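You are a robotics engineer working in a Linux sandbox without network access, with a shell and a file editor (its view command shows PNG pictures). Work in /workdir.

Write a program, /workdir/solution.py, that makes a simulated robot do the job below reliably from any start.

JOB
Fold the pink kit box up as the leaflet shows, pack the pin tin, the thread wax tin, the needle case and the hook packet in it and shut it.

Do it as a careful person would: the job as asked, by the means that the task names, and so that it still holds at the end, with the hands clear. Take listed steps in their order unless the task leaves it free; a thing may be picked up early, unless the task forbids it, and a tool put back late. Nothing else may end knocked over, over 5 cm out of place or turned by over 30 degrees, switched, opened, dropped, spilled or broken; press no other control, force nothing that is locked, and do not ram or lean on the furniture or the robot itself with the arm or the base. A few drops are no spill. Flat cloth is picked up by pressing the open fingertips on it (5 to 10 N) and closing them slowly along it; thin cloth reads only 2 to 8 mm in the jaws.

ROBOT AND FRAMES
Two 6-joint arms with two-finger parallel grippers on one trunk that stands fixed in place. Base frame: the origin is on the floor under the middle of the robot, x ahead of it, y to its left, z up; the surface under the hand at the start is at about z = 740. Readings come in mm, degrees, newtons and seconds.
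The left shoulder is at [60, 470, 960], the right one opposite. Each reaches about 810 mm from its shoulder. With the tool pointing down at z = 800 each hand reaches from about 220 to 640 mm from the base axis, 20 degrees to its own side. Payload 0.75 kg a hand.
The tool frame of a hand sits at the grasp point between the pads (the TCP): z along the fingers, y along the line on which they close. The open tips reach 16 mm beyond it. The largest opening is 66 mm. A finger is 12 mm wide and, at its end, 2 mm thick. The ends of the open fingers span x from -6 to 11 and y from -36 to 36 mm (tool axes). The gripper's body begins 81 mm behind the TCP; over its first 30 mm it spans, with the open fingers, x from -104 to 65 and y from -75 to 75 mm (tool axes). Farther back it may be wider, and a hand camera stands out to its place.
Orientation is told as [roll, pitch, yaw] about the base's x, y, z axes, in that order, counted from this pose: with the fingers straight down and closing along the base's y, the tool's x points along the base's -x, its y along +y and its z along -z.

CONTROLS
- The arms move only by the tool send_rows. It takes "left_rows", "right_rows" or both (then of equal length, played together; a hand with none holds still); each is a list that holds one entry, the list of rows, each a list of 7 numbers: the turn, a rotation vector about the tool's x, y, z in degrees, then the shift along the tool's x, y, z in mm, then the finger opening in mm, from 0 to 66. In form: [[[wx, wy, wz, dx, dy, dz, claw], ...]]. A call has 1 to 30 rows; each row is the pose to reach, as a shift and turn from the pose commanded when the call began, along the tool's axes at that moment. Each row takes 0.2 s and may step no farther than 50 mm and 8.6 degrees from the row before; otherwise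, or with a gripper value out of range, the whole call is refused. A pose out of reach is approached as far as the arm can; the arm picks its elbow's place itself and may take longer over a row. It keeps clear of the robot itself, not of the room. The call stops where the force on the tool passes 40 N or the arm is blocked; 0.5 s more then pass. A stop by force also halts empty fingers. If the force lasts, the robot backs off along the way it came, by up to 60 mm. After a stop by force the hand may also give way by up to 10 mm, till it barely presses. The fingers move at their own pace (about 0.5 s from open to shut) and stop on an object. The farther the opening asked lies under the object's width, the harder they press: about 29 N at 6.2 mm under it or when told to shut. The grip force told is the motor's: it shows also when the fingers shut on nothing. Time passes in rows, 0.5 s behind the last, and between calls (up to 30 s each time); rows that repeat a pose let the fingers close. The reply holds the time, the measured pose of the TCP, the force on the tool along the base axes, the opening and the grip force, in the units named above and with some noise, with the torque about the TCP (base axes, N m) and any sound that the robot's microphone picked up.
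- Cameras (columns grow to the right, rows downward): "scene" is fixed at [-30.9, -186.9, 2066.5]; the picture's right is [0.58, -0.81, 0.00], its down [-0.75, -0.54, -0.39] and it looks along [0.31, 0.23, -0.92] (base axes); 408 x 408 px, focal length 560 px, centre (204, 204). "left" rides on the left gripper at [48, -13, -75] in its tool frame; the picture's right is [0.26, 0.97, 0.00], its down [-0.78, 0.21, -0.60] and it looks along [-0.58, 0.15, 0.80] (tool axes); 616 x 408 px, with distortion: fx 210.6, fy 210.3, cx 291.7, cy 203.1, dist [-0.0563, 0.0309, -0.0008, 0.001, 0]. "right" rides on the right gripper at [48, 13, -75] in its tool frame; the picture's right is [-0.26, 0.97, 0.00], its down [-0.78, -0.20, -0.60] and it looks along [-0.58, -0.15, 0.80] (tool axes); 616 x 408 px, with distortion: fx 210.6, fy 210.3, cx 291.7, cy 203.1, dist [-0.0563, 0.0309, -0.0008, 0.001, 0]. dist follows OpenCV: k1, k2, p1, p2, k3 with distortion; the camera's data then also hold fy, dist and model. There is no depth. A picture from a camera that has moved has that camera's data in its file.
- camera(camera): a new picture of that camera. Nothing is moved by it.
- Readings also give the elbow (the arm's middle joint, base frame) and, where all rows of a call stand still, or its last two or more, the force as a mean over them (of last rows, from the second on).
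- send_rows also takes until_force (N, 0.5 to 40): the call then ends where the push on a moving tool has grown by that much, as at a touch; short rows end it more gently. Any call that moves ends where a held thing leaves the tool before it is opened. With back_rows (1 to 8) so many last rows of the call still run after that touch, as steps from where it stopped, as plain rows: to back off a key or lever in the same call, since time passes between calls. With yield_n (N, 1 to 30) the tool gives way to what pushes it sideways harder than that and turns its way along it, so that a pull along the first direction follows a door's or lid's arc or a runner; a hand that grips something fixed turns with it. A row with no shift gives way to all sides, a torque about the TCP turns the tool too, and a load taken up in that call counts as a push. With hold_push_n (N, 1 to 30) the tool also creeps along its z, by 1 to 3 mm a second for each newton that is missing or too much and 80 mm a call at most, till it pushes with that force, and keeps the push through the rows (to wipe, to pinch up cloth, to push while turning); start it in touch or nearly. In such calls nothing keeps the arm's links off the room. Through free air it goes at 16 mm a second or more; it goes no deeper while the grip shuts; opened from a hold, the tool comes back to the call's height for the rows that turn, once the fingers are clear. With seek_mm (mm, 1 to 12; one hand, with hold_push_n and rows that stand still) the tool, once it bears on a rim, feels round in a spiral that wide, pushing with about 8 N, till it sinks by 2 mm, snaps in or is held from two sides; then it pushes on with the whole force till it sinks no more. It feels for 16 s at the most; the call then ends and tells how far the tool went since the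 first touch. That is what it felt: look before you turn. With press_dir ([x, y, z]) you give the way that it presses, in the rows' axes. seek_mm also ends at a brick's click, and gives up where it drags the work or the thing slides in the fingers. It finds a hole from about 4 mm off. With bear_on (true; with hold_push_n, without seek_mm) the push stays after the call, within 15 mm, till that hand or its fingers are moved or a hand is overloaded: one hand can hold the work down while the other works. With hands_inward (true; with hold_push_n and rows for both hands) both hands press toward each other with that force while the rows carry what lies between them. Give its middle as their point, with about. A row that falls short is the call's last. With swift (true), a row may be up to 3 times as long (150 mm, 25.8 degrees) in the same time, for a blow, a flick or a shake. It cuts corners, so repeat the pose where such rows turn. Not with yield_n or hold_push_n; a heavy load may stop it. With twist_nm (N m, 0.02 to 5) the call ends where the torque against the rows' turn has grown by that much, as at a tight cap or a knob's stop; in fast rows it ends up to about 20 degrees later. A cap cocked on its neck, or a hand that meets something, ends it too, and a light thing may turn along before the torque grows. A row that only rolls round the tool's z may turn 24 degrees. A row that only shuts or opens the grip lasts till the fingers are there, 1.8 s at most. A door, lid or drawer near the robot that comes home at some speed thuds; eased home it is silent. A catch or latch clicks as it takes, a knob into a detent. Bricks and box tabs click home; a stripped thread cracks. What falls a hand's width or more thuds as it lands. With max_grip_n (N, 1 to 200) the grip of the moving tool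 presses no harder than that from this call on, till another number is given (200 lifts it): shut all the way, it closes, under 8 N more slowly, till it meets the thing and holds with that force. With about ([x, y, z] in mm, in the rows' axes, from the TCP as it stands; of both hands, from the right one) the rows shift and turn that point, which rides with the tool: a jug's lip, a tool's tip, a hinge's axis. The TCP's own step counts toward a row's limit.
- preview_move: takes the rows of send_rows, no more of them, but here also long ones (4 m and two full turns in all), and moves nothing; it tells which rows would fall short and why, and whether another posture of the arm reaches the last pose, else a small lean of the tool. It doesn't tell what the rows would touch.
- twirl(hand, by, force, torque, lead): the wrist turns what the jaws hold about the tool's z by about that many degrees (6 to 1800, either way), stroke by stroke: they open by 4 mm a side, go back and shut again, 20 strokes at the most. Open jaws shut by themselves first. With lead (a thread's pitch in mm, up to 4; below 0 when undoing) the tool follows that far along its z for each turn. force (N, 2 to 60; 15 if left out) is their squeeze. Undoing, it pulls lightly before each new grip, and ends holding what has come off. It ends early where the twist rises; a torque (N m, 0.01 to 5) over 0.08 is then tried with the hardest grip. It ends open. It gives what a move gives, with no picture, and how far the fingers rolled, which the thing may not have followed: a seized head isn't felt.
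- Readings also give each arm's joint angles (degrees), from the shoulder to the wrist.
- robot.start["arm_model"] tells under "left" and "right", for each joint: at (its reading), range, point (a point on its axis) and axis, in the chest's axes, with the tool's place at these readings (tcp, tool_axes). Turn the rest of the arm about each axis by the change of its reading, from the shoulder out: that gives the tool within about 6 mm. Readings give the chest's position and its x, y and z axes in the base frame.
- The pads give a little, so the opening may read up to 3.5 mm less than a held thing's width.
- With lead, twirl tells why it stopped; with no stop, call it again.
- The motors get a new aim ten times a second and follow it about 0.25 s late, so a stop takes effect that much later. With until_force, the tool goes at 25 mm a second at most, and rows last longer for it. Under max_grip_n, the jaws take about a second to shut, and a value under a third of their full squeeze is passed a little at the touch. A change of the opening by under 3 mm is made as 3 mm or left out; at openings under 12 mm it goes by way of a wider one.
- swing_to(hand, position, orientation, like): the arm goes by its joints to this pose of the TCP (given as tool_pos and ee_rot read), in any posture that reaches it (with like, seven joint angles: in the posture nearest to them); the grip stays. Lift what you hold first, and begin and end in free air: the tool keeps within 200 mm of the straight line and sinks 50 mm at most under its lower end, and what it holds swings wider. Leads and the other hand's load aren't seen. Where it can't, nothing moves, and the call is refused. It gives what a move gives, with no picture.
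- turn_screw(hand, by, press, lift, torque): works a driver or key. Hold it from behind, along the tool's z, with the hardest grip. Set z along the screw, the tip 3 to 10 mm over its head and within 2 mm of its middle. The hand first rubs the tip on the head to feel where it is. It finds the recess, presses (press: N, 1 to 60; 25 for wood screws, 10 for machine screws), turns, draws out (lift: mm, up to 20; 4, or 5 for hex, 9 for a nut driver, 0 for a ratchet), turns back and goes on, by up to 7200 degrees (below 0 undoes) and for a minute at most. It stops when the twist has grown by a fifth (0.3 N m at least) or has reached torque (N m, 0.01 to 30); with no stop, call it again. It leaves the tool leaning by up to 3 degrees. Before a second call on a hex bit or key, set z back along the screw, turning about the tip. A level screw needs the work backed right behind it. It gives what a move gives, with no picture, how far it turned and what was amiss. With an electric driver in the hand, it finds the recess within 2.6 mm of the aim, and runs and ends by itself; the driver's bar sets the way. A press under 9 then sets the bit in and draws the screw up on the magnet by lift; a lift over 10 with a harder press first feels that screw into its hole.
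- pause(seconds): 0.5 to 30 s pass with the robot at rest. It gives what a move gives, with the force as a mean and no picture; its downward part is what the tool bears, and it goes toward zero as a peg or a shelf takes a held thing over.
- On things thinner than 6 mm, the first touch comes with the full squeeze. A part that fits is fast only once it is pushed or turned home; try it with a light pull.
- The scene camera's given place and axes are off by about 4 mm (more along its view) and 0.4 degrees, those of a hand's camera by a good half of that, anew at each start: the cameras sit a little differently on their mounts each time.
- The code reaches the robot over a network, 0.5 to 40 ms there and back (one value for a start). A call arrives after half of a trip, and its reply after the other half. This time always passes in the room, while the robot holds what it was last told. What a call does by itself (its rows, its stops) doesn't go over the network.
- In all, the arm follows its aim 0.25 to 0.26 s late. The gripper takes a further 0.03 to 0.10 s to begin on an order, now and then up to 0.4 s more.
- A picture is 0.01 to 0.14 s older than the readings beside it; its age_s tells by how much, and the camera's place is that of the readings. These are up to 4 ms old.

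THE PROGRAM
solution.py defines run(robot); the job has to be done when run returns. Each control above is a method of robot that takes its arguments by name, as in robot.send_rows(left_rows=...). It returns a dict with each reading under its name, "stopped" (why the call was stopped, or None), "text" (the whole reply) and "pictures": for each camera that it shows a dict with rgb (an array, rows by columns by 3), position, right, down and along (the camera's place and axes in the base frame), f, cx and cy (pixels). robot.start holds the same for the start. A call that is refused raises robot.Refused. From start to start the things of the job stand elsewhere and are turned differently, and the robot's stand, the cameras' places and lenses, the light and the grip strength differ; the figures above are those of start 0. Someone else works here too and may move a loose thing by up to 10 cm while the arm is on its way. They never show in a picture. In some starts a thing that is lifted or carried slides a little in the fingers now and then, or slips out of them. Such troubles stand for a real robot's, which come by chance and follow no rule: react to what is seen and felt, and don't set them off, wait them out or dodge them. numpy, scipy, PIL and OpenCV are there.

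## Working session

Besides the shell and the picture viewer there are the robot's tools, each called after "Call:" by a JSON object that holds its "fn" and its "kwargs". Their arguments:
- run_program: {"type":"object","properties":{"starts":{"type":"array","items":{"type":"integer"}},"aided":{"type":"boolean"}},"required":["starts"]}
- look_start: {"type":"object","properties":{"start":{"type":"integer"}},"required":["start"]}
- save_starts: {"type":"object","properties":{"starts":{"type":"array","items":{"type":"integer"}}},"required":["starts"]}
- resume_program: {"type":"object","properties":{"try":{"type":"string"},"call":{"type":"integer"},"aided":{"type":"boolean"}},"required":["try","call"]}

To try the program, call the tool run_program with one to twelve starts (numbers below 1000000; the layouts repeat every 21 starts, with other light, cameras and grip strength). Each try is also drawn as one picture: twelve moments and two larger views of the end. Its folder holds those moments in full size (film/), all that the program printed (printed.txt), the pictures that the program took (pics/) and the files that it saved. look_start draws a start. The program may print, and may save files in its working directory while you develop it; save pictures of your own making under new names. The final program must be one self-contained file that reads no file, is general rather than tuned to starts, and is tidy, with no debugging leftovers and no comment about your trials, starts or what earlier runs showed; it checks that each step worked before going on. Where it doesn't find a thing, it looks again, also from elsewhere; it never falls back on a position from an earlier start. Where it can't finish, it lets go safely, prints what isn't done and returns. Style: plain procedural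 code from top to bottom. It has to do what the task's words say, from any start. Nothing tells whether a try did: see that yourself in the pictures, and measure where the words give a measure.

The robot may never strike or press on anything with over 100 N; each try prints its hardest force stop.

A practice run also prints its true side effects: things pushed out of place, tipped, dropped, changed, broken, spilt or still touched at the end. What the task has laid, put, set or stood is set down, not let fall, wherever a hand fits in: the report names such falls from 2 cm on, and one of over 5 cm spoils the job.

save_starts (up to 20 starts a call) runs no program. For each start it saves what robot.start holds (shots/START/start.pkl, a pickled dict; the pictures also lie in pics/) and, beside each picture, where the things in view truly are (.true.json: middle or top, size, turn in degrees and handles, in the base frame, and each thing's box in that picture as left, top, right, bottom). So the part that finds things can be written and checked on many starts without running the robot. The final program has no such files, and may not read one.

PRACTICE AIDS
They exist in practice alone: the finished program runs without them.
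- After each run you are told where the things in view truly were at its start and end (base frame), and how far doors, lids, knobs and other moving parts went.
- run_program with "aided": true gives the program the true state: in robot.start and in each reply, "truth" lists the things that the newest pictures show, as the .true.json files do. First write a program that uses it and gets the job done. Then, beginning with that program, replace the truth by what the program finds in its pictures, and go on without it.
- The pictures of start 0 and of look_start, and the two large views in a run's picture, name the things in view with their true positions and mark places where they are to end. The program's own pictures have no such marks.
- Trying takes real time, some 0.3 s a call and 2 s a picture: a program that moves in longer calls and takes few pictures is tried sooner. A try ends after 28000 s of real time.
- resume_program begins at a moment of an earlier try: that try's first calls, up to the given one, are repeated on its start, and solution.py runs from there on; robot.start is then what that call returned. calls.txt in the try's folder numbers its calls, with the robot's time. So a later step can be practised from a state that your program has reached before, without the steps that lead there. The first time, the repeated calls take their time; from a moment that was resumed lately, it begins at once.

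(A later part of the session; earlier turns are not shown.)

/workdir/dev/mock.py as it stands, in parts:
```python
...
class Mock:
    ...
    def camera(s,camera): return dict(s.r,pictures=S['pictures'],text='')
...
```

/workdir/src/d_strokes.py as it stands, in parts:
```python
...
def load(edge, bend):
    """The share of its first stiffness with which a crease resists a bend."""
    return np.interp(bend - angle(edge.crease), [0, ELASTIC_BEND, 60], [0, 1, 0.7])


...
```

```bash
cd /workdir; cat src/dbg.py; cat dev/mk.py; cat dev/mis.sh dev/seg.sh; dev/mis.sh 064
```

```text
import pickle, time, copy, warnings
warnings.simplefilter("ignore")
np.set_printoptions(precision=1, suppress=True, linewidth=200)
OUT = open("dbg.txt", "w")
def say(*a): print(" ".join(" ".join(map(str, a)).split()).replace("[ ", "[").replace(" ]", "]"), file=OUT, flush=True)
CALLS = [0]
TRACE = []
TRUTH = {}
QUIET = []
TN = {"floor": "", "front": " front wall", "rim": " wall top", "inner": " inner wall", "back": " back wall", "lid": " lid", "flap": " lid flap"}
for s_, n_ in ((-1, " left"), (1, " right")):
    TN.update({("side", s_): n_ + " side", ("front ear", s_): n_ + " front ear", ("back ear", s_): n_ + " back ear", ("wing", s_): n_ + " lid wing"})
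def short(n): return n if isinstance(n, str) else n[0][0] + n[0].split()[-1][0:2] + "-+"[n[1] > 0]
class Spy:
    def __init__(s, r): s.r = r; s.start = r.start; s.Refused = r.Refused; s.note(r.start)
    def note(s, r):
        if r.get("truth"):
            TRUTH.clear(); TRUTH.update({t["name"]: t for t in r["truth"]})
    def __getattr__(s, n):
        def f(**k):
            CALLS[0] += 1
            r = getattr(s.r, n)(**k); s.note(r)
            extra = [l for l in r["text"].split("\n") if not l.startswith(("time_s", "left_", "right_", "chest", "left joints", "right joints", "taken", "stops so far"))]
            if CALLS[0] in TRACE: state["reply"] = r; [tell(h, "trace " + n) for h in HANDS[:1]]
            if extra: say("  [%d]" % CALLS[0], " | ".join(extra))
            return r
        return f
def truth_line():
    b = TRUTH.get("pink kit box")
    return (f"({b['centre'][0]:.0f},{b['centre'][1]:.0f},{b['centre'][2]-740:.0f},{b['yaw']:.0f}" + (f",t{b['tilt']}) " if b['tilt'] else ") ") if b else "") + " ".join(f"{short(n)}={TRUTH['pink kit box' + TN[n]]['now']:.0f}" for n in NAMES[1:] if n not in QUIET and "pink kit box" + TN[n] in TRUTH and abs(TRUTH['pink kit box' + TN[n]]['now']) > .5)
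def est_line():
    return f"{state['mean'][SLOT['box']][[0,1,5]]} " + " ".join(f"{short(n)}={angle(n):.0f}" for n in NAMES[1:] if n not in QUIET and abs(angle(n)) > .5)
def tip_now(h, finger):
    p, R, w, _ = hand_pose(h); b, B = box_pose()
    return np.r_[((p + R @ fingertip(finger, w) - b) @ B)[:2], (finger_edges(finger, w) @ R[2]).min() + p[2] - 740]
def tell(hand, tag="", finger=0):
    p, R = hand_pose(hand)[:2]; b, B = box_pose(); r = state["reply"]
    say(f"[{CALLS[0]}] {tag} {hand[0]} tip{tip_now(hand, finger)} err{(p-aimed_pose(hand)[0])@B} F{np.linalg.norm(r[hand+'_contact_force']):.0f} w{r[hand+'_gripper_width']} g{r[hand+'_grip_force']} {truth_line()}")
def cheat():
    state["mean"][SLOT["creases"][1:]] = [TRUTH["pink kit box" + TN[n]]["now"] if "pink kit box" + TN[n] in TRUTH else angle(n) for n in NAMES[1:]]
def plan_line(p):
    np.set_printoptions(precision=1, suppress=True, linewidth=200, legacy="1.25")
    h='' if p.hold is None else ' hold '+str(p.hold) if not isinstance(p.hold, Pose) else ' hold %s l%.0f'%((p.hold.p+p.hold.R@TIP)[:2].round().astype(int),np.degrees(np.arccos(-p.hold.R[2,2])))
    c = p.choice
    if isinstance(c, Pose): c = '%s l%.0f'%((c.p+c.R@TIP)[:2].round().astype(int),np.degrees(np.arccos(-c.R[2,2])))
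    elif isinstance(c[0], Edge): c = (c[0].spot, *c[1:])
    return 'PLAN %.0f/%.0f %s %s%s'%(p.worth,p.room,p.hand[0],c,h)
def project(view, X):
    o, C = camera_pose(view); Y = (np.atleast_2d(X) - o) @ C
    uv = cv2.projectPoints(Y, np.zeros(3), np.zeros(3), *lens(view["picture"]))[0].reshape(-1, 2)
    uv[(Y[:, 2] < 5) | (abs(Y[:, :2] / Y[:, 2:]).max(1) > 2.2)] = -99
    return uv
def overlay(view, name):
    im = view["picture"]["rgb"][..., ::-1].copy(); b, B = box_pose(); o, C = camera_in_box(view, state["mean"])
    pts = np.vstack([model_edges(panel_frames(state["mean"][SLOT["creases"]]), o, C, view["picture"]["f"], c)[1][::1 + c] for c in (0, 1)])
    if len(pts):
        for u, v in project(view, pts @ B.T + b):
            if 0 <= u < im.shape[1] - 1 and 0 <= v < im.shape[0] - 1: im[int(round(v)), int(round(u))] = (0, 255, 255)
    cv2.putText(im, name, (4, 14), 0, .5, (255, 255, 0))
    cv2.imwrite(f"o_{CALLS[0]:03d}_{view['camera']}.png", im)
def peek(camera, tag=""):
    pic = state["robot"].camera(camera=camera)["pictures"][camera]
    im = pic["rgb"][..., ::-1].copy(); cv2.putText(im, f"{CALLS[0]} {tag}", (4, 14), 0, .5, (255, 255, 0))
    cv2.imwrite(f"o_{CALLS[0]:03d}_{camera}.png", im)
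_look = look
LASTVIEW = [None]
_take_view = take_view
def take_view(camera): LASTVIEW[0] = _take_view(camera); return LASTVIEW[0]
CHEAT = [False]
def look(camera, *a, **k):
    pre = {k: copy.deepcopy(state[k]) for k in ("mean", "cov", "base", "things", ("mount", "left"), ("mount", "right"))}
    try: v = _look(camera, *a, **k)
    except Mishap: overlay(LASTVIEW[0], "LOST"); raise
    finally:
        w = LASTVIEW[0]; pic = dict(w["picture"]); pic["rgb"] = cv2.imencode(".png", pic["rgb"])[1]
        pickle.dump((pre, camera, pic, w["read"], dict(TRUTH), STEP[0]), open(f"v_{CALLS[0]:03d}.pkl", "wb"))
    overlay(v, str(CALLS[0]))
    say(f"[{CALLS[0]}] look {camera} {v['fit'].share:.2f}/{len(v['edges'][0])} EST {est_line()}  TRUE {truth_line()}")
    if CHEAT[0]: cheat()
    return v
STEP = [0]
def checkpoint(name, attempt=0):
    tag = f"{STEP[0]:02d}" + (f"_{attempt}" if attempt else "") + "x" * (DEPTH[0] > 1) if " " in name else name
    pickle.dump(({k: tuple(v) if isinstance(v, Pose) else v for k, v in state.items() if k != "robot"}, CALLS[0]), open(f"cp_{tag}.pkl", "wb")); say(f"CP {tag} call {CALLS[0]} t={state['reply']['time_s']:.0f}")
def restore(robot, blob):
    import base64, zlib
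    st, CALLS[0] = pickle.loads(zlib.decompress(base64.b64decode(blob))); state.clear(); state["base"] = "floor"; state["things"] = {}; state["clicks"] = 2; state.update({"pressed": set(), "packed": set(), "fallen": set(), "inset": 0, ("strained", "left"): True, ("strained", "right"): True}); state.update(st); state["robot"] = Spy(robot)
    for h in HANDS: state["hold", h] = Pose(*state["hold", h]) if state.get(("hold", h)) else None
_carry_out = carry_out
def carry_out(step):
    QUIET[:] = [n for n in NAMES if n not in step.worked and not (step.worked and PANELS[step.worked[0]][0] == n)] if "inner" not in step.worked else [n for n in NAMES if n[0] in ("back ear", "wing") or n in ("flap",)]
    if "home" in step.what: QUIET[:] = [n for n in NAMES if n not in ("rim", "inner", "front")]
    if "click" in step.what: QUIET[:] = [n for n in NAMES if n[0] == "wing" or n in ("flap",)]
    if "shut" in step.what: QUIET[:] = [n for n in NAMES if n[0] in ("front ear",)]
    DEPTH[0] += 1
    try: _carry_out(step)
    finally: DEPTH[0] -= 1
    if DEPTH[0]: return
    QUIET[:] = []; say("DONE", step.what, "EST", est_line(), "TRUE", truth_line()); STEP[0] += 1
    if STEP[0] == LAST[0]: checkpoint("next step"); raise Trouble("dev stop")
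LAST = [99]; DEPTH = [0]
_run = run
def run(robot):
    if BLOB is None: return _run(Spy(robot))
    restore(robot, BLOB); STEP[0] = FIRST
    try:
        if "right" not in state: state["right"] = False
        for step in job_steps(state["right"])[FIRST:]: carry_out(step)
    except (Trouble, Mishap) as e: say("STOP", e); print("STOP", e)
    free_hands(); peek("scene")
_job_steps = job_steps
def job_steps(right): state["right"] = right; return _job_steps(right)
"""usage: mk.py [run step [last]] [+extra.py] -> solution.py"""
import sys,glob,base64,zlib,pickle
a=[x for x in sys.argv[1:] if x[0]!='+']; extra=[x[1:] for x in sys.argv[1:] if x[0]=='+']
s=''.join(open(f).read() for f in sorted(glob.glob('src/?_*.py')))+open('src/dbg.py').read()
if len(a)>1:
    d=sorted(glob.glob(f'runs/{a[0]}*'))[-1]; tag,_,first=a[1].partition(':')
    st,n=pickle.load(open(f'{d}/cp_{tag}.pkl','rb'));st['reply']={k:v for k,v in st['reply'].items() if k not in('pictures','truth')}
    s+='BLOB=%r\nFIRST=%d\n'%(base64.b64encode(zlib.compress(pickle.dumps((st,n)))),int(first or tag[:2]));print('resume',d,'at call',n)
    if len(a)>2: s+='LAST[0]=%s\n'%a[2]
else: s+='BLOB=None\n'+('LAST[0]=%s\n'%a[0] if a else '')
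open('solution.py','w').write(s+''.join(open(f).read() for f in extra)); compile(open('solution.py').read(),'s','exec')
#!/bin/bash
for d in runs/$1_start*; do echo "## $d"; awk '/^=====/{step=$0} /MISHAP|STOP|search|drift/{print substr(step,7,32) " :: " substr($0,1,120)} /stopped/&&!/left the tool/{print "     " substr($0,1,170)}' $d/dbg.txt; done
#!/bin/bash
# seg.sh run pattern [from] [n]
awk -v p="$2" '/^=====/{on=index($0,p)} on' runs/$1/dbg.txt | grep -v "^CP" | sed -E 's/ (ssi|fea|bea)[-+]=(89|90|91)//g; s/front=/f/g; s/rim=/r/g; s/inner=/i/g; s/\. / /g' | cut -c1-${W:-190} | tail -n +${3:-1} | head -${4:-60}
## runs/064_start10
bend the wall top over 0 :: drift left [0.6 -0.4 3.1] False
fold the back wall up 0 :: MISHAP the back wall jams on an ear
fold the left back ear in 0 :: search (6.424828773403766, array([365., -200., 10.]))
fold the left back ear in 0 :: search (6.424828773403766, array([365., -200., 10.]))
fold the left back ear in 0 :: search (6.424828773403766, array([365., -200., 10.]))
fold the left back ear in 0 :: search (7.675109603600616, array([365., -200., -11.]))
fold the left back ear in 0 :: MISHAP the box does not look as expected
fold the left back ear in 1 :: MISHAP the box does not look as expected
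fold the left back ear in 2 :: search (4.437943291350171, array([365., -200., -4.]))
fold the left back ear in 2 :: search (4.437943291350177, array([365., -164., -4.]))
fold the left back ear in 2 :: search (12.653996511330767, array([365., -164., -11.]))
fold the left back ear in 2 :: MISHAP the box does not look as expected
fold the left back ear in 3 :: search (4.642969773628378, array([365., -200., 3.]))
fold the left back ear in 3 :: search (5.743618389837151, array([365., -200., -11.]))
fold the left back ear in 3 :: search (5.7646337133567265, array([350., -200., -11.]))
fold the left back ear in 3 :: search (16.164851152790483, array([350., -200., -32.]))
fold the right back ear in 0 :: search (4.657890489665823, array([365., -200., -4.]))
fold the right back ear in 0 :: search (5.678624728958418, array([365., -200., -18.]))
fold the right back ear in 0 :: search (5.7618275202998035, array([365., -200., -11.]))
fold the right back ear in 0 :: search (5.794728975475124, array([365., -254., -11.]))
fold the right back ear in 0 :: search (8.404888340745408, array([373., -92., -37.]))
fold the right back ear in 0 :: drift left [0.4 -0.9 2.8] False
fold the right back ear in 0 :: MISHAP the box does not look as expected
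fold the back wall up 2 :: search (-10, array([358., -92., -37.]))
fold the back wall up 2 :: search (-10, array([358., -92., -37.]))
fold the back wall up 2 :: search (-10, array([358., -92., -37.]))
fold the back wall up 2 :: search (-10, array([358., -92., -37.]))
fold the back wall up 2 :: MISHAP the hands have no room
fold the back wall up 3 :: search (-10, array([358., -92., -37.]))
fold the back wall up 3 :: search (-10, array([358., -92., -37.]))
fold the back wall up 3 :: search (-10, array([358., -92., -37.]))
fold the back wall up 3 :: search (-10, array([358., -92., -37.]))
fold the back wall up 3 :: MISHAP the hands have no room
fold the back wall up 4 :: search (-10, array([358., -92., -37.]))
fold the back wall up 4 :: search (-10, array([358., -92., -37.]))
fold the back wall up 4 :: search (-10, array([358., -92., -37.]))
fold the back wall up 4 :: search (-10, array([358., -92., -37.]))
fold the back wall up 4 :: MISHAP the hands have no room
## runs/064_start11
fold the left side up 0 :: drift left [1.1 -1.4 2.8] False
fold the left side up 0 :: drift left [0.5 -1.2 2.2] False
fold the right front ear in 0 :: drift left [0.9 -0.7 3.] False
click the inner wall down 0 :: drift left [0. 4.1 -4.] False
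pack the hook packet 0 :: drift left [0.6 -0.9 2.3] False
## runs/064_start12
fold the left side up 0 :: drift right [-1.6 -1.7 -2.5] False
fold the left side up 0 :: drift right [1.5 1.2 3.1] False
bend the wall top over 0 :: drift left [0.6 -0.6 2.6] False
click the inner wall down 0 :: MISHAP the wall top did not close over the ears
click the inner wall down 1 :: drift left [1. 2.4 2.1] False
click the inner wall down 1 :: MISHAP the wall top did not close over the ears
click the inner wall down 2 :: MISHAP the wall top did not close over the ears
click the inner wall down 3 :: MISHAP stopped in row 2 (right hand): the held thing left the tool; the commanded pose is now the measured one
click the inner wall down 4 :: MISHAP the wall top did not close over the ears
## runs/064_start13
click the inner wall down 0 :: drift left [1.5 2.6 -0.4] False
shut the lid 0 :: drift left [0.4 -1. 2.9] False
## runs/064_start14
fold the right side up 0 :: drift left [0.8 -1.1 3.1] False
click the inner wall down 0 :: MISHAP the left hand finds no free way
pack the pin tin 0 :: MISHAP the fingers missed the card
pack the pin tin 1 :: MISHAP the box does not look as expected
pack the pin tin 2 :: MISHAP the box does not look as expected
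pack the pin tin 3 :: MISHAP the pin tin is not in the fingers
pack the thread wax tin 0 :: MISHAP stopped in row 7 (left hand): the held thing left the tool; the commanded pose is now the measured one
pack the needle case 0 :: drift left [0.6 -1.2 2.7] False
pack the needle case 0 :: MISHAP the box does not look as expected
pack the needle case 1 :: MISHAP the box does not look as expected
pack the needle case 2 :: MISHAP the box does not look as expected
pack the needle case 3 :: MISHAP the box does not look as expected
pack the needle case 4 :: MISHAP the box does not look as expected
## runs/064_start15
fold the left side up 0 :: drift left [0.5 -0.9 2.4] False
bend the wall top over 0 :: drift left [0.9 -1. 2.7] False
click the inner wall down 0 :: drift left [-0.4 4.6 -4.5] False
fold the lid's left wing in 0 :: drift right [0.4 1.7 3.4] False
set the tray down 0 :: drift left [0.2 -0.7 2.6] False
pack the pin tin 0 :: MISHAP the box does not look as expected
pack the pin tin 1 :: MISHAP the box does not look as expected
pack the pin tin 2 :: MISHAP the box does not look as expected
pack the pin tin 3 :: MISHAP the box does not look as expected
pack the pin tin 4 :: drift left [1.8 -0.4 2.9] False
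pack the pin tin 4 :: MISHAP the pin tin is not in the fingers
```

```bash
cd /workdir; for s in 15 14 11 13; do echo "### $s"; W=170 dev/seg.sh 064_start$s "home" 1 30; done
```

```text
### 15
===== press the inner wall home 0
PLAN 25/25 l (('side', -1), ((-112, -25), array([1., 0.]), -1))
[440] look left 0.96/167 EST [298 -20.3 -90.8] f89 r86 i94 TRUE (299,-20,1,-91) f90 r74 i105
[446] look left 0.94/212 EST [368.7 35.2 -120.1] f89 r86 i94 TRUE (370,34,1,-121) f90 r74 i105
PLAN 25/25 l ((0, -99), array([0., 1.]), -1)
[448] look left 1.00/294 EST [368.6 35.2 -120.1] f89 r86 i94 TRUE (370,34,1,-121) f90 r74 i105
[450] held l tip[0 -69.1 28.8] err[-0 -0.3 0.1] F8 w8.4 g24.0 (370,34,2,-121) f90 r74 i106
[451] lean -6 l tip[-0 -65.7 28.1] err[-0 0.4 -0.3] F19 w8.7 g23.9 (370,34,1,-121) f90 r74 i106
[452] lean -12 l tip[-0.1 -65.8 27.] err[-0.1 1 -0.7] F16 w9.9 g24.1 (370,34,1,-121) f90 r74 i106
[453] lean -18 l tip[-0.4 -65.9 25.3] err[-0.4 1.1 -1.8] F16 w11.6 g24.3 (370,34,1,-121) f90 r74 i106
[454] lean -24 l tip[-0.3 -66.1 23.6] err[-0.3 0.8 -2.7] F18 w14.2 g23.8 (370,34,1,-121) f90 r74 i106
[458] look left 0.97/200 EST [350.3 65 -120.2] f88 r85 i95 TRUE (367,36,27,-121,t21) f82 r48 i81
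DONE press the inner wall home EST [350.3 65 -120.2] f88 r85 i95 back=41 flap=70 ssi-=93 wwi-=93 bea+=87 wwi+=93 TRUE (367,36,27,-121,t21) f82 r48 i81 back=40 ssi-=88 bea
### 14
===== press the inner wall home 0
PLAN 25/25 l (('side', -1), ((-112, -25), array([1., 0.]), -1))
[468] look left 0.96/233 EST [300 -22.9 270.2] f90 r83 i93 TRUE (295,-20,1,-89) f90 r74 i105
[474] look left 0.97/184 EST [368.2 33.5 239.9] f90 r83 i93 TRUE (360,37,1,-119) f90 r74 i105
PLAN 24/24 l ((0, -99), array([0., 1.]), -1)
[476] look left 1.00/253 EST [367.7 33.6 239.8] f90 r83 i93 TRUE (360,37,1,-119) f90 r74 i105
[478] held l tip[2.8 -68.1 30.2] err[2.6 0.6 1.6] F10 w8.3 g33.0 (361,37,2,-119) f90 r74 i107
[479] lean -6 l tip[2.4 -65 29.3] err[-0.3 0.1 -0.1] F19 w8.8 g32.7 (360,38,1,-120) f90 r74 i107
[480] lean -12 l tip[2.3 -65 28.] err[-0.4 0.7 -0.8] F20 w10.1 g33.3 (360,38,1,-120) f90 r74 i107
[481] lean -18 l tip[2.1 -64.9 26.5] err[-0.5 1 -1.5] F21 w12.2 g33.3 (360,38,1,-120) f90 r74 i107
[482] lean -24 l tip[2 -64.7 24.4] err[-0.6 1 -2.8] F22 w14.7 g33.2 (360,38,1,-120) f90 r74 i107
[486] look left 0.88/187 EST [350.6 62.9 239.7] f89 r85 i95 TRUE (359,39,23,-120,t18) f81 r46 i76
DONE press the inner wall home EST [350.6 62.9 239.7] f89 r85 i95 back=40 flap=73 bea-=87 wwi-=98 ssi+=93 bea+=88 wwi+=95 TRUE (359,39,23,-120,t18) f81 r46 i76 back=40 ss
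### 11
===== press the inner wall home 0
PLAN 25/25 l (('side', -1), ((-112, -25), array([1., 0.]), -1))
[438] look left 0.96/216 EST [302.2 -19.8 -90.7] f89 r85 i95 TRUE (307,-17,1,-90) f90 r75 i104
[444] look left 0.96/264 EST [369.7 34.2 -120.] f88 r85 i95 TRUE (374,39,1,-120) f90 r75 i104
PLAN 25/25 l ((0, -99), array([0., 1.]), -1)
[446] look left 1.00/277 EST [369.5 34.7 -120.1] f88 r85 i95 TRUE (374,39,1,-120) f90 r75 i104
[448] held l tip[-1.4 -68.2 29.6] err[-0.9 1.5 1.3] F10 w8.5 g31.6 (376,38,2,-120,t1) f90 r75 i106
[449] lean -6 l tip[-1.5 -64.8 29.2] err[-0.2 0.5 -0.] F18 w8.5 g32.5 (375,38,1,-120) f90 r75 i106
[450] lean -12 l tip[-1.4 -65.5 28.] err[-0.1 0.6 -0.6] F16 w9.5 g31.4 (375,38,1,-120) f90 r75 i106
[451] lean -18 l tip[-1.2 -65.1 26.6] err[0.2 1.3 -1.3] F14 w11.5 g31.9 (375,38,1,-120) f90 r75 i106
[452] lean -24 l tip[-1.4 -65.1 24.7] err[0 1.1 -2.5] F19 w14.0 g32.4 (375,38,1,-120) f90 r75 i106
[456] look left 1.00/249 EST [370.9 33.2 -120.1] f88 r78 i101 TRUE (377,35,1,-120) f90 r72 i106
DONE press the inner wall home EST [370.9 33.2 -120.1] f88 r78 i101 back=39 lid=1 flap=70 ssi-=93 bea-=88 wwi-=96 bea+=83 wwi+=94 TRUE (377,35,1,-120) f90 r72 i106 back=4
### 13
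===== press the inner wall home 0
PLAN 25/25 l (('side', -1), ((-112, -25), array([1., 0.]), -1))
[414] look left 0.95/187 EST [299.1 -20.2 -90.4] f89 r85 i95 TRUE (293,-22,1,-91) f90 r73 i105
[420] look left 0.96/194 EST [367.8 34.3 -120.4] f89 r85 i95 TRUE (361,32,1,-121) f90 r73 i105
PLAN 25/25 l ((0, -99), array([0., 1.]), -1)
[422] look left 0.99/295 EST [367.4 34.7 -120.5] f89 r85 i95 TRUE (361,32,1,-121) f90 r73 i105
[424] held l tip[-0.2 -69.4 29.2] err[-0.1 -0.1 0.6] F8 w8.2 g32.7 (361,32,2,-121) f90 r73 i107
[425] lean -6 l tip[-0.3 -65.9 28.3] err[-0 0.5 -0.3] F17 w8.7 g33.0 (360,33,1,-121) f90 r73 i107
[426] lean -12 l tip[-0.1 -66.2 27.1] err[0.1 0.8 -0.8] F17 w10.0 g33.1 (360,33,1,-121) f90 r73 i107
[427] lean -18 l tip[-0.1 -66.1 25.7] err[0.2 1 -1.5] F19 w12.1 g32.9 (360,33,1,-121) f90 r73 i107
[428] lean -24 l tip[-0.2 -66 23.7] err[0.1 1 -2.7] F23 w14.6 g32.8 (360,33,1,-121) f90 r73 i107
[432] look left 1.00/289 EST [366.8 34.4 -120.3] f89 r78 i102 TRUE (361,32,1,-121) f90 r71 i107
DONE press the inner wall home EST [366.8 34.4 -120.3] f89 r78 i102 back=41 flap=70 ssi-=93 wwi-=95 bea+=85 wwi+=94 TRUE (361,32,1,-121) f90 r71 i107 back=40 ssi-=92 bea-
```

```bash
cd /workdir; for s in 15 14 11 13 10; do echo "### $s"; grep "^DONE" runs/064_start$s/dbg.txt | sed -n '9,15p' | sed -E 's/EST.*TRUE//' | cut -c1-190; done
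```

```text
### 15
DONE click the inner wall down  (382,-123,2,-21) front=90 rim=80 inner=99 ssi-=92 bea-=88 ssi+=90 fea+=90 bea+=87
DONE fold the back wall up  (376,-77,48,-37,t41) front=90 rim=74 inner=105 ssi-=92 fea-=90 bea-=88 wwi-=1 ssi+=90
DONE fold the lid's flap in  (376,-77,49,-37,t41) back=41 flap=70 ssi-=92 bea-=88 wwi-=1 ssi+=90 bea+=87
DONE fold the lid's left wing in  (318,-21,48,-91,t41) rim=74 back=41 flap=69 ssi-=92 bea-=88 wwi-=94 ssi+=90 bea+=87
DONE fold the lid's right wing in  (317,-20,48,-91,t41) back=40 flap=69 ssi-=92 bea-=88 wwi-=94 ssi+=90 bea+=87 wwi+=93
DONE set the tray down  (299,-20,1,-91) front=90 rim=74 inner=105 ssi-=92 bea-=88 wwi-=94 ssi+=90 bea+=87 wwi+=93
DONE press the inner wall home  (367,36,27,-121,t21) front=82 rim=48 inner=81 back=40 ssi-=88 bea-=88 wwi-=94 ssi+=88 bea+=87
### 14
DONE click the inner wall down  (382,29,2,-157) front=90 rim=80 inner=99 ssi-=89 ssi+=92 bea+=88
DONE fold the back wall up  (373,17,50,-155,t43) front=90 rim=74 inner=105 back=43 ssi+=92 fea+=90 bea+=88 wwi+=1
DONE fold the lid's flap in  (373,16,50,-154,t43) inner=105 back=42 flap=72 ssi-=89 bea-=87 ssi+=92 bea+=88 wwi+=1
DONE fold the lid's left wing in  (315,-18,49,-89,t42) back=42 flap=72 ssi-=89 bea-=87 wwi-=98 ssi+=92 bea+=88 wwi+=1
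DONE fold the lid's right wing in  (315,-18,49,-89,t42) front=90 back=42 flap=72 ssi-=89 bea-=87 wwi-=98 bea+=88 wwi+=96
DONE set the tray down  (295,-20,1,-89) front=90 rim=74 inner=105 ssi-=89 bea-=87 wwi-=98 ssi+=92 bea+=88 wwi+=96
DONE press the inner wall home  (359,39,23,-120,t18) front=81 rim=46 inner=76 back=40 ssi-=87 wwi-=98 ssi+=87 bea+=88 wwi+=96
### 11
DONE click the inner wall down  (389,-120,2,-19) front=90 rim=80 inner=99 ssi-=92 fea-=90 bea-=87 ssi+=90 bea+=82
DONE fold the back wall up  (381,-88,49,-36,t41) front=90 rim=75 inner=104 ssi-=92 fea-=90 ssi+=89 bea+=85
DONE fold the lid's flap in  (381,-89,49,-36,t41) back=41 flap=69 ssi-=91 bea-=88 ssi+=89 bea+=85
DONE fold the lid's left wing in  (326,-16,48,-90,t41) back=40 flap=69 ssi-=91 bea-=88 wwi-=97 ssi+=89 bea+=85
DONE fold the lid's right wing in  (326,-16,48,-90,t40) back=40 flap=69 ssi-=91 bea-=88 wwi-=97 ssi+=89 bea+=85 wwi+=93
DONE set the tray down  (307,-17,1,-90) front=90 rim=75 inner=104 ssi-=91 bea-=88 wwi-=97 ssi+=89 bea+=85 wwi+=93
DONE press the inner wall home  (377,35,1,-120) front=90 rim=72 inner=106 back=40 ssi-=92 bea-=88 wwi-=97 ssi+=89 bea+=85
### 13
DONE click the inner wall down  (380,-126,2,-22) front=90 rim=79 inner=100 ssi-=92 bea-=88 ssi+=90 fea+=90 bea+=83
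DONE fold the back wall up  (365,-81,49,-37,t42) front=90 rim=73 inner=105 ssi-=92 fea-=90 bea-=88 wwi-=1 ssi+=90
DONE fold the lid's flap in  (365,-81,49,-37,t42) inner=105 back=42 flap=70 ssi-=92 bea-=88 wwi-=1 ssi+=90 bea+=86
DONE fold the lid's left wing in  (312,-23,49,-91,t41) rim=73 back=41 flap=70 ssi-=92 bea-=88 wwi-=96 ssi+=90 bea+=86
DONE fold the lid's right wing in  (313,-23,49,-91,t41) back=41 flap=70 ssi-=92 bea-=88 wwi-=96 ssi+=90 bea+=86 wwi+=94
DONE set the tray down  (293,-22,1,-91) front=90 rim=73 inner=105 ssi-=92 bea-=88 wwi-=96 ssi+=90 bea+=86 wwi+=94
DONE press the inner wall home  (361,32,1,-121) front=90 rim=71 inner=107 back=40 ssi-=92 bea-=88 wwi-=96 ssi+=90 bea+=86
### 10
DONE click the inner wall down  (378,-131,2,-21) front=90 rim=79 inner=100 ssi-=91 bea-=71 ssi+=91 fea+=90 bea+=81
```

```bash
cd /workdir; ls runs/064_start11 | grep -v "^o_\|^v_\|^cp_"; ls shots | head -30; python3 - <<'E'
import json,glob
f=sorted(glob.glob('shots/*/pics/*scene.true.json'))[0]
d=json.load(open(f))
for t in d if isinstance(d,list) else d['things']:
    print(json.dumps(t)[:420])
E
```

```text
calls.txt
dbg.txt
film
film.png
pics
printed.txt
solution.py
0
1
10
11
12
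13
14
15
16
17
18
19
2
3
4
5
6
7
8
9
{"name": "pink kit box", "centre": [385.0, -100.0, 741.0], "size": [193.0, 143.0, 3.0], "yaw": 22.0, "tilt": 0, "foot_top_z": [740.0, 743.0], "box": [237, 231, 309, 309]}
{"name": "pin tin", "centre": [511.0, 339.0, 757.0], "size": [50.0, 49.0, 18.0], "yaw": -87.0, "tilt": 0, "foot_top_z": [748.0, 766.0], "box": [153, 122, 171, 141]}
{"name": "pink kit box inside", "top": [384.0, -99.0, 743.0], "size": [166.0, 106.0], "yaw": 22.0}
{"name": "thread wax tin", "centre": [516.0, 259.0, 757.0], "size": [44.0, 43.0, 18.0], "yaw": -87.0, "tilt": 0, "foot_top_z": [748.0, 766.0], "box": [179, 137, 195, 154]}
{"name": "needle case", "centre": [439.0, 295.0, 757.0], "size": [85.0, 28.0, 18.0], "yaw": -83.0, "tilt": 0, "foot_top_z": [748.0, 766.0], "box": [142, 148, 175, 172]}
{"name": "hook packet", "centre": [366.0, 291.0, 757.0], "size": [65.0, 40.0, 18.0], "yaw": -92.0, "tilt": 0, "foot_top_z": [748.0, 766.0], "box": [128, 168, 157, 195]}
{"name": "pink kit box left back ear", "centre": [237.0, -58.0, 741.0], "handles": [[239.0, -35.0, 741.0]], "moves": "turns", "axis": [0.93, 0.38, 0.0], "pivot": [247.0, -83.0, 741.0], "now": 0.0, "shut_open": [90.0, 0.0], "box": [212, 291, 238, 313]}
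{"name": "pink kit box back wall", "centre": [349.0, -12.0, 741.0], "moves": "turns", "axis": [0.93, 0.38, 0.0], "pivot": [358.0, -34.0, 741.0], "now": -0.0, "shut_open": [90.0, 0.0], "box": [217, 225, 249, 294]}
{"name": "pink kit box left side", "centre": [273.0, -146.0, 741.0], "moves": "turns", "axis": [-0.38, 0.93, 0.0], "pivot": [295.0, -137.0, 741.0], "now": 0.0, "shut_open": [90.0, 0.0], "box": [233, 295, 295, 328]}
{"name": "pink kit box left lid wing", "centre": [211.0, 33.0, 741.0], "handles": [[194.0, 38.0, 741.0]], "moves": "turns", "axis": [-0.38, 0.93, 0.0], "pivot": [229.0, 37.0, 741.0], "now": 0.0, "shut_open": [90.0, 0.0], "box": [167, 276, 215, 299]}
{"name": "pink kit box lid", "centre": [315.0, 72.0, 741.0], "moves": "turns", "axis": [0.93, 0.38, 0.0], "pivot": [340.0, 10.0, 741.0], "now": 0.0, "shut_open": [90.0, 0.0], "box": [164, 206, 232, 288]}
{"name": "notions board", "centre": [444.0, 295.0, 744.0], "size": [160.0, 240.0, 8.0], "yaw": -87.0, "tilt": 0, "foot_top_z": [740.0, 748.0], "box": [109, 113, 210, 212]}
{"name": "pink kit box lid flap", "centre": [282.0, 152.0, 741.0], "handles": [[277.0, 163.0, 741.0]], "moves": "turns", "axis": [0.93, 0.38, 0.0], "pivot": [290.0, 134.0, 741.0], "now": 0.0, "shut_open": [90.0, 0.0], "box": [150, 208, 182, 273]}
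{"name": "pink kit box left front ear", "centre": [310.0, -236.0, 741.0], "handles": [[328.0, -254.0, 741.0]], "moves": "turns", "axis": [-0.93, -0.38, 0.0], "pivot": [298.0, -209.0, 741.0], "now": -0.0, "shut_open": [90.0, 0.0], "box": [291, 309, 308, 331]}
{"name": "pink kit box right back ear", "centre": [460.0, 33.0, 741.0], "handles": [[449.0, 51.0, 741.0]], "moves": "turns", "axis": [0.93, 0.38, 0.0], "pivot": [471.0, 9.0, 741.0], "now": 0.0, "shut_open": [90.0, 0.0]}
{"name": "pink kit box front wall", "centre": [421.0, -189.0, 741.0], "moves": "turns", "axis": [-0.93, -0.38, 0.0], "pivot": [412.0, -167.0, 741.0], "now": -0.0, "shut_open": [90.0, 0.0], "box": [296, 233, 329, 310]}
```

```bash
cd /workdir; W=200 dev/seg.sh 064_start10 "click" 1 50
```

```text
===== click the inner wall down 0
PLAN 21/19 r (1, 1) hold ((-122, 35), array([1 , -0.3]), -1)
[265] look left 0.95/310 EST [387.4 -122.7 339.9] f38 r8 i53 ssi-=83 fea-=81 ssi+=78 fea+=81 bea+=81 TRUE (383,-127,2,-20) f38 r6 i54 ssi-=81 fea-=82 bea-=88 bea+=81
[269] look left 0.95/179 EST [387.4 -122.1 340.2] f38 r8 i53 fea-=81 ssi+=78 fea+=81 bea+=81 TRUE (382,-127,2,-20) f38 r6 i54 fea-=86 bea-=88 bea+=81
[271] look right 0.98/450 EST [386.8 -123.3 340.1] f39 r6 i57 fea-=81 ssi+=78 fea+=82 bea+=81 TRUE (382,-127,1,-20) f38 r6 i54 fea-=86 bea-=88 ssi+=77 fea+=81
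[273] key 1 r tip[52.8 -112.6 58.1] err[1 -1.4 -2.] F10 w64.1 g0.2 (382,-127,1,-20) f42 r6 i54 fea-=87 bea-=88 ssi+=77 fea+=81
[274] key 2 r tip[54 -85.9 67.9] err[1.8 -3.2 -2.9] F13 w64.4 g0.3 (382,-127,1,-20) f65 r7 i58 fea-=88 bea-=88 ssi+=76 fea+=82
[275] key 3 r tip[54.4 -61.9 61.1] err[2.1 -4 -2.8] F15 w64.4 g0.1 (382,-127,1,-20) f82 r10 i74 bea-=88 ssi+=76 fea+=87 bea+=81
[277] key 4 r tip[54.7 -55 58.8] err[2.6 -2 -2.4] F14 w51.0 g0.4 (382,-127,1,-20) f85 r11 i78 bea-=88 bea+=81
[278] key 5 r tip[53.6 -45.7 51.5] err[1.8 -2.7 -1.7] F14 w48.4 g1.0 (382,-127,1,-20) f90 r15 i93 bea-=88 bea+=81
[280] key 6 r tip[52.8 -46.2 41.9] err[0.6 0.1 -0.7] F13 w45.5 g0.7 (382,-127,1,-20) f84 r15 i114 bea-=88 ssi+=92 bea+=81
[281] key 7 r tip[52.8 -47.9 36.8] err[0.4 6 2.5] F17 w45.2 g0.6 (382,-127,1,-20) f86 r15 i124 bea-=88 ssi+=92 bea+=81
[282] key 8 r tip[48.2 -51.7 34.4] err[-3.6 2.4 -1.3] F16 w62.3 g0.8 (379,-130,1,-22) f88 r15 i128 bea-=88 bea+=81
[284] key 9 r tip[52.7 -53.9 34.2] err[0.4 0.5 -0.8] F12 w62.3 g0.7 (379,-130,1,-22) f88 r15 i128 bea-=88 bea+=81
[285] key 10 r tip[52.4 -55.8 33.2] err[0.6 -0.7 -1.8] F11 w35.4 g1.3 (379,-131,1,-23) f86 r13 i125 bea-=88 bea+=81
[286] key 11 r tip[52.2 -59 31.4] err[0.3 -3.1 -2.5] F14 w24.9 g5.2 (378,-131,1,-23) f89 r12 i132 bea-=88 bea+=81
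[289] shut r tip[53.1 -61.7 30.5] err[1.1 -5.3 -7.1] F8 w18.0 g25.3 (379,-130,3,-22,t1) f91 r20 i137 bea-=88 bea+=81
[290] upright r tip[52 -68.5 23.2] err[0.1 -4.7 -6.7] F11 w9.3 g27.2 (379,-130,1,-22) f91 r51 i125 bea-=88 bea+=81
PLAN 7/19 l [-55 -70] l38
[297] look left 0.98/475 EST [385.9 -125.9 339.8] f89 r58 i122 bea+=81 TRUE (379,-129,1,-21) f91 r59 i121 bea-=71 bea+=81
[299] look left 0.96/470 EST [385.5 -126 339.6] f89 r58 i122 bea+=81 TRUE (379,-129,1,-21) f91 r59 i121 bea-=71 bea+=81
[300] landed l tip[-56.9 -70.4 53.2] err[-1.2 -1.1 3.3] F15 w0.0 g21.8 (379,-129,2,-21) f91 r59 i120 bea-=71 bea+=81
[302] lean -6 r tip[54 -64.9 21.3] err[-0.2 0.8 -0.3] F14 w9.3 g27.9 (379,-129,1,-21) f90 r67 i112 bea-=71 bea+=81
[303] lean -12 r tip[53.9 -64.7 19.7] err[-0.2 1.1 -1.1] F16 w11.6 g28.1 (379,-129,1,-21) f90 r78 i102 bea-=71 bea+=81
[304] heard: click, click
[304] lean -18 r tip[53.8 -64.9 17.7] err[-0.3 0.6 -2.2] F14 w14.8 g28.0 (379,-129,1,-21) f90 r80 i101 bea-=71 bea+=81
[305] lean -24 r tip[53.7 -65 15.4] err[-0.4 -0 -3.4] F14 w18.3 g27.5 (379,-129,1,-21) f90 r80 i100 bea-=71 bea+=81
[306] pressed l tip[-57.8 -67.6 50.6] err[-0.3 0.5 -0.1] F11 w0.0 g21.8 (379,-129,1,-21) f90 r80 i100 bea-=71 bea+=81
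[308] upright r tip[53 -66.4 17.2] err[-1.2 -1.7 -5.1] F12 w9.0 g9.4 (379,-130,2,-21) f90 r80 i100 bea-=71 bea+=81
[313] look right 0.94/327 EST [383.8 -126.7 338.6] f89 r85 i95 ssi+=92 bea+=80 TRUE (378,-131,2,-21) f90 r79 i100 bea-=71 bea+=81
[318] look right 0.99/371 EST [383.7 -126.3 338.6] f89 r85 i95 ssi-=92 bea-=88 ssi+=93 bea+=81 TRUE (378,-131,2,-21) f90 r79 i100 bea-=71 bea+=81
DONE click the inner wall down EST [383.7 -126.3 338.6] f89 r85 i95 ssi-=92 bea-=88 ssi+=93 bea+=81 TRUE (378,-131,2,-21) f90 r79 i100 bea-=71 bea+=81
```

```bash
cd /workdir; sed -n '288,299p' runs/064_start10/calls.txt | cut -c1-220; ls runs/064_start10/pics | wc -l; ls runs/064_start10/pics | grep -E "^(28|29)" | head -40; ls runs/064_start10/film
```

```text
288 546.8 s send_rows
289 547.7 s send_rows
290 550.7 s send_rows
291 551.8 s send_rows
292 553.1 s send_rows
293 553.9 s swing_to
294 558.0 s send_rows
295 559.4 s send_rows
296 564.6 s send_rows
297 564.7 s camera
298 566.4 s send_rows
299 566.4 s camera
244
280_right.json
280_right.png
286_right.json
286_right.png
292_right.json
292_right.png
298_right.json
298_right.png
00_0s.png
01_51s.png
02_101s.png
03_166s.png
04_267s.png
05_425s.png
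06_641s.png
07_734s.png
08_852s.png
09_1028s.png
10_1086s.png
11_1122s.png
```

```bash
cd /workdir; for d in runs/060_start* runs/064_start*; do echo -n "$d: "; awk '/^=====/{on=index($0,"click")} on&&/^PLAN.*hold/{print; exit}' $d/dbg.txt | tr -d '\n'; grep "^DONE click" $d/dbg.txt | sed -E 's/.*TRUE//; s/(ssi|fea)[-+]=[0-9]+ //g' | head -1; echo; done | grep .
```

```text
runs/060_start0: PLAN 21/23 r (1, 1) hold ((-122, 35), array([1. , -0.3]), -1) (381,-130,2,-19) front=90 rim=80 inner=99 bea-=81 bea+=81
runs/060_start1: PLAN 21/17 r (1, 1) hold ((-122, 35), array([1. , -0.3]), -1) (377,-131,2,-21) front=89 rim=83 inner=96 bea-=67 bea+=81
runs/060_start2: PLAN 13/13 l (-1, -1) hold ((122, 15), array([-1., 0.]), -1) (385,46,2,-157) front=89 rim=86 inner=93 bea+=81
runs/060_start3: PLAN 21/20 r (1, 1) hold ((-122, 35), array([1. , -0.3]), -1) (386,-131,2,-21) front=90 rim=79 inner=100 bea-=80 wwi-=1 bea+=81
runs/060_start5: PLAN 21/22 r (1, 1) hold ((-122, 35), array([1. , -0.3]), -1) (384,-122,2,-21) front=89 rim=89 inner=90 bea-=81 wwi-=1 bea+=81
runs/060_start6: PLAN 16/16 l (-1, -1) hold ((122, 15), array([-1., 0.]), 1) (393,49,2,-158) front=89 rim=86 inner=93 bea+=81
runs/060_start7: PLAN 21/17 r (1, 1) hold ((-122, 35), array([1. , -0.3]), -1) (391,-122,2,-20) front=89 rim=85 inner=94 bea-=81 wwi-=1 bea+=81
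runs/064_start10: PLAN 21/19 r (1, 1) hold ((-122, 35), array([1. , -0.3]), -1) (378,-131,2,-21) front=90 rim=79 inner=100 bea-=71 bea+=81
runs/064_start11: PLAN 21/19 r (1, 1) hold ((-122, 35), array([1. , -0.3]), -1) (389,-120,2,-19) front=90 rim=80 inner=99 bea-=87 bea+=82
runs/064_start12: PLAN 21/16 r (1, 1) hold ((-122, 35), array([1. , -0.3]), -1)
runs/064_start13: PLAN 21/16 r (1, 1) hold ((-122, 35), array([1. , -0.3]), -1) (380,-126,2,-22) front=90 rim=79 inner=100 bea-=88 bea+=83
runs/064_start14: PLAN 9/9 l (-1, -1) hold ((122, 15), array([-1., 0.]), -1) (382,29,2,-157) front=90 rim=80 inner=99 bea+=88
runs/064_start15: PLAN 21/19 r (1, 1) hold ((-122, 35), array([1. , -0.3]), -1) (382,-123,2,-21) front=90 rim=80 inner=99 bea-=88 bea+=87
```

```bash
cd /workdir; cat dev/ed.py; cat > solution.py <<'E'
def run(robot):
    s = robot.start
    r = robot.camera(camera="scene")
    for t in r["truth"]:
        if "ear" in t["name"] or "side" in t["name"]: print(t["name"], t.get("now"))
    print(s["text"][:600])
E
```

```text
def sub(f,a,b):
    f='/workdir/src/'+[x for x in __import__('os').listdir('/workdir/src') if x.startswith(f) and x.endswith('.py')][0]
    s=open(f).read(); assert s.count(a)==1,(f,a,s.count(a)); open(f,'w').write(s.replace(a,b))
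def redef(f,name,new):
    """replace a top-level def"""
    import re
    f='/workdir/src/'+[x for x in __import__('os').listdir('/workdir/src') if x.startswith(f) and x.endswith('.py')][0]
    s=open(f).read(); a=s.index('def %s('%name) if s.startswith('def %s('%name) else s.index('\ndef %s('%name)+1
    m=re.search(r'\n\n\n(?=\S)',s[a:]); b=a+m.start() if m else len(s.rstrip('\n'))
    open(f,'w').write(s[:a]+new.strip('\n')+s[b:] if new.strip() else s[:a]+s[b:].lstrip('\n'))
```

Call:
{"fn": "resume_program", "kwargs": {"try": "064_start10", "call": 292, "aided": true}}

```text
start 10: the program ran to its end; ended at 553 s after 1 calls; force stops 0; side effects: kitbox front is still touched; kitbox inner is still touched; picture: runs/065_start10/film.png
truly, at the start (base frame, mm): pink kit box middle [377.0, -125.0, 741.0], turned -6.0 degrees; pin tin middle [533.0, 330.0, 757.0], turned -84.0 degrees; pink kit box inside top [377.0, -123.0, 743.0], turned -6.0 degrees; thread wax tin middle [542.0, 251.0, 757.0], turned -84.0 degrees; needle case middle [463.0, 282.0, 757.0], turned -80.0 degrees; hook packet middle [391.0, 274.0, 757.0], turned -89.0 degrees; pink kit box left back ear middle [266.0, -18.0, 741.0], turned to 0.0 degrees (shut 90.0, open 0.0); pink kit box left lid wing middle [286.0, 75.0, 741.0], turned to 0.0 degrees (shut 90.0, open 0.0); pink kit box back wall middle [386.0, -29.0, 741.0], turned to -0.0 degrees (shut 90.0, open 0.0); pink kit box left side middle [257.0, -113.0, 741.0], turned to 0.0 degrees (shut 90.0, open 0.0); pink kit box lid middle [395.0, 61.0, 741.0], turned to 0.0 degrees (shut 90.0, open 0.0); pink kit box lid flap middle [404.0, 146.0, 741.0], turned to 0.0 degrees (shut 90.0, open 0.0);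 pink kit box left front ear middle [247.0, -210.0, 741.0], turned to -0.0 degrees (shut 90.0, open 0.0); pink kit box right back ear middle [506.0, -42.0, 741.0], turned to 0.0 degrees (shut 90.0, open 0.0); pink kit box front wall middle [367.0, -220.0, 741.0], turned to -0.0 degrees (shut 90.0, open 0.0); pink kit box right lid wing middle [505.0, 53.0, 741.0], turned to 0.0 degrees (shut 90.0, open 0.0)
truly, at the end (base frame, mm): pink kit box middle [378.0, -130.0, 742.0], turned -21.0 degrees; pin tin middle [533.0, 330.0, 757.0], turned -84.0 degrees; pink kit box inside top [379.0, -128.0, 743.0], turned -21.0 degrees; thread wax tin middle [542.0, 251.0, 757.0], turned -84.0 degrees; needle case middle [463.0, 282.0, 757.0], turned -80.0 degrees; hook packet middle [391.0, 274.0, 757.0], turned -89.0 degrees; pink kit box right front ear middle [416.0, -218.0, 765.0], turned to 90.0 degrees (shut 90.0, open 0.0); pink kit box inner wall middle [355.0, -191.0, 769.0], turned to 121.9 degrees (shut 90.0, open 0.0); pink kit box wall top middle [354.0, -193.0, 791.0], turned to 57.4 degrees (shut 90.0, open 0.0); pink kit box front wall middle [352.0, -196.0, 766.0], turned to 90.6 degrees (shut 90.0, open 0.0); pink kit box left back ear middle [341.0, -32.0, 765.0], turned to 70.8 degrees (shut 90.0, open 0.0); pink kit box right side middle [468.0, -165.0, 766.0], turned to 90.7 degrees (shut 90.0, open 0.0); pink kit box left side middle [289.0, -95.0, 766.0], turned to 91.2 degrees (shut 90.0, open 0.0); pink kit box left front ear middle [291.0, -169.0, 765.0], turned to 90.0 degrees (shut 90.0, open 0.0); pink kit box back wall middle [413.0, -41.0, 742.0], turned to -0.0 degrees (shut 90.0, open 0.0); pink kit box right back ear middle [469.0, -88.0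, 765.0], turned to 81.2 degrees (shut 90.0, open 0.0)
truly, parts that move: pink kit box left back ear turns from 90 (shut) to 0 (open) degrees: 0 at the start, -18.4 to 152.5 on the way, 70.8 at the end; pink kit box left lid wing turns from 90 (shut) to 0 (open) degrees: 0 at the start, 0 to 0.1 on the way, 0.1 at the end; pink kit box back wall turns from 90 (shut) to 0 (open) degrees: -0 at the start, -1.3 to 1.8 on the way, -0 at the end; pink kit box left side turns from 90 (shut) to 0 (open) degrees: 0 at the start, 0 to 142.8 on the way, 91.2 at the end; pink kit box lid turns from 90 (shut) to 0 (open) degrees: 0 at the start, -0.1 to 1 on the way, -0 at the end; pink kit box lid flap turns from 90 (shut) to 0 (open) degrees: 0 at the start, 0 to 0.5 on the way, 0.5 at the end; pink kit box left front ear turns from 90 (shut) to 0 (open) degrees: -0 at the start, -18.4 to 142.2 on the way, 90 at the end; pink kit box right back ear turns from 90 (shut) to 0 (open) degrees: 0 at the start, -7.3 to 140.5 on the way, 81.2 at the end
pink kit box inside None
pink kit box right front ear 90.0
pink kit box left back ear 70.8
pink kit box right side 90.7
pink kit box left side 91.2
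pink kit box left front ear 90.0
pink kit box right back ear 81.2
time_s: 553.1
left_tool_pos: [312.7, -35.7, 830.9]
left_ee_rot: [0.2, 14.4, 65.7]
left_contact_force: [8.5, -15.6, -3.2]
left_moment: [-0.14, -0.15, 0.03]
left_gripper_width: 29.9
left_grip_force: 0.0
left_joint angles: [59.3, 45.2, 0.0, 65.2, 13.6, 62.0, 119.2]
left_elbow: [190.1, 251.0, 1129.0]
right_tool_pos: [409.7, -218.2, 779.1]
right_ee_rot: [-3.4, -0.2, -24.8]
right_contact_force: [-6.8, -5.0, 4.5]
right_moment: [0.18, -0.18, -0.11]
right_gripper_width: 8.1
right_grip_force: 24.3
right_joint angles: [36.6, 33.7, 0.0, 97.7, -2.3, 51.6, 62.8]
right_elbow: [232.9, -341.0, 1176.8]
left joi
```

```bash
cd /workdir; cat > solution.py <<'E'
import numpy as np, cv2
def show(r, tag):
    print(tag, r["left_tool_pos"], r["left_ee_rot"], r["left_contact_force"], r["left_gripper_width"], r["left_joint angles"], [(t["name"][13:], t.get("now")) for t in r.get("truth", []) if "left back ear" in t["name"] or "left side" in t["name"]], r.get("stopped"))
def run(robot):
    s = robot.start
    r = robot.camera(camera="left")
    cv2.imwrite("a_left.png", r["pictures"]["left"]["rgb"][..., ::-1])
    r = robot.camera(camera="right")
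    cv2.imwrite("a_right.png", r["pictures"]["right"]["rgb"][..., ::-1])
    r = robot.camera(camera="scene")
    show(s, "start")
    print([(t["name"][13:], t.get("now")) for t in r["truth"] if "ear" in t["name"]])
E
cat runs/065_start10/printed.txt | tail -8 | cut -c1-300; cat runs/064_start10/pics/292_right.json | head -c 600
```

```text
right_ee_rot: [-3.4, -0.2, -24.8]
right_contact_force: [-6.8, -5.0, 4.5]
right_moment: [0.18, -0.18, -0.11]
right_gripper_width: 8.1
right_grip_force: 24.3
right_joint angles: [36.6, 33.7, 0.0, 97.7, -2.3, 51.6, 62.8]
right_elbow: [232.9, -341.0, 1176.8]
left joi
{"position": [286.6, -262.4, 940.4], "right": [0.5994, 0.7238, 0.3418], "down": [0.5703, -0.6859, 0.4522], "along": [0.5617, -0.0761, -0.8238], "f": 210.6, "cx": 291.7, "cy": 203.1, "fy": 210.3, "dist": [-0.0563, 0.0309, -0.0008, 0.001, 0], "model": "radial", "age_s": 0.024}
```

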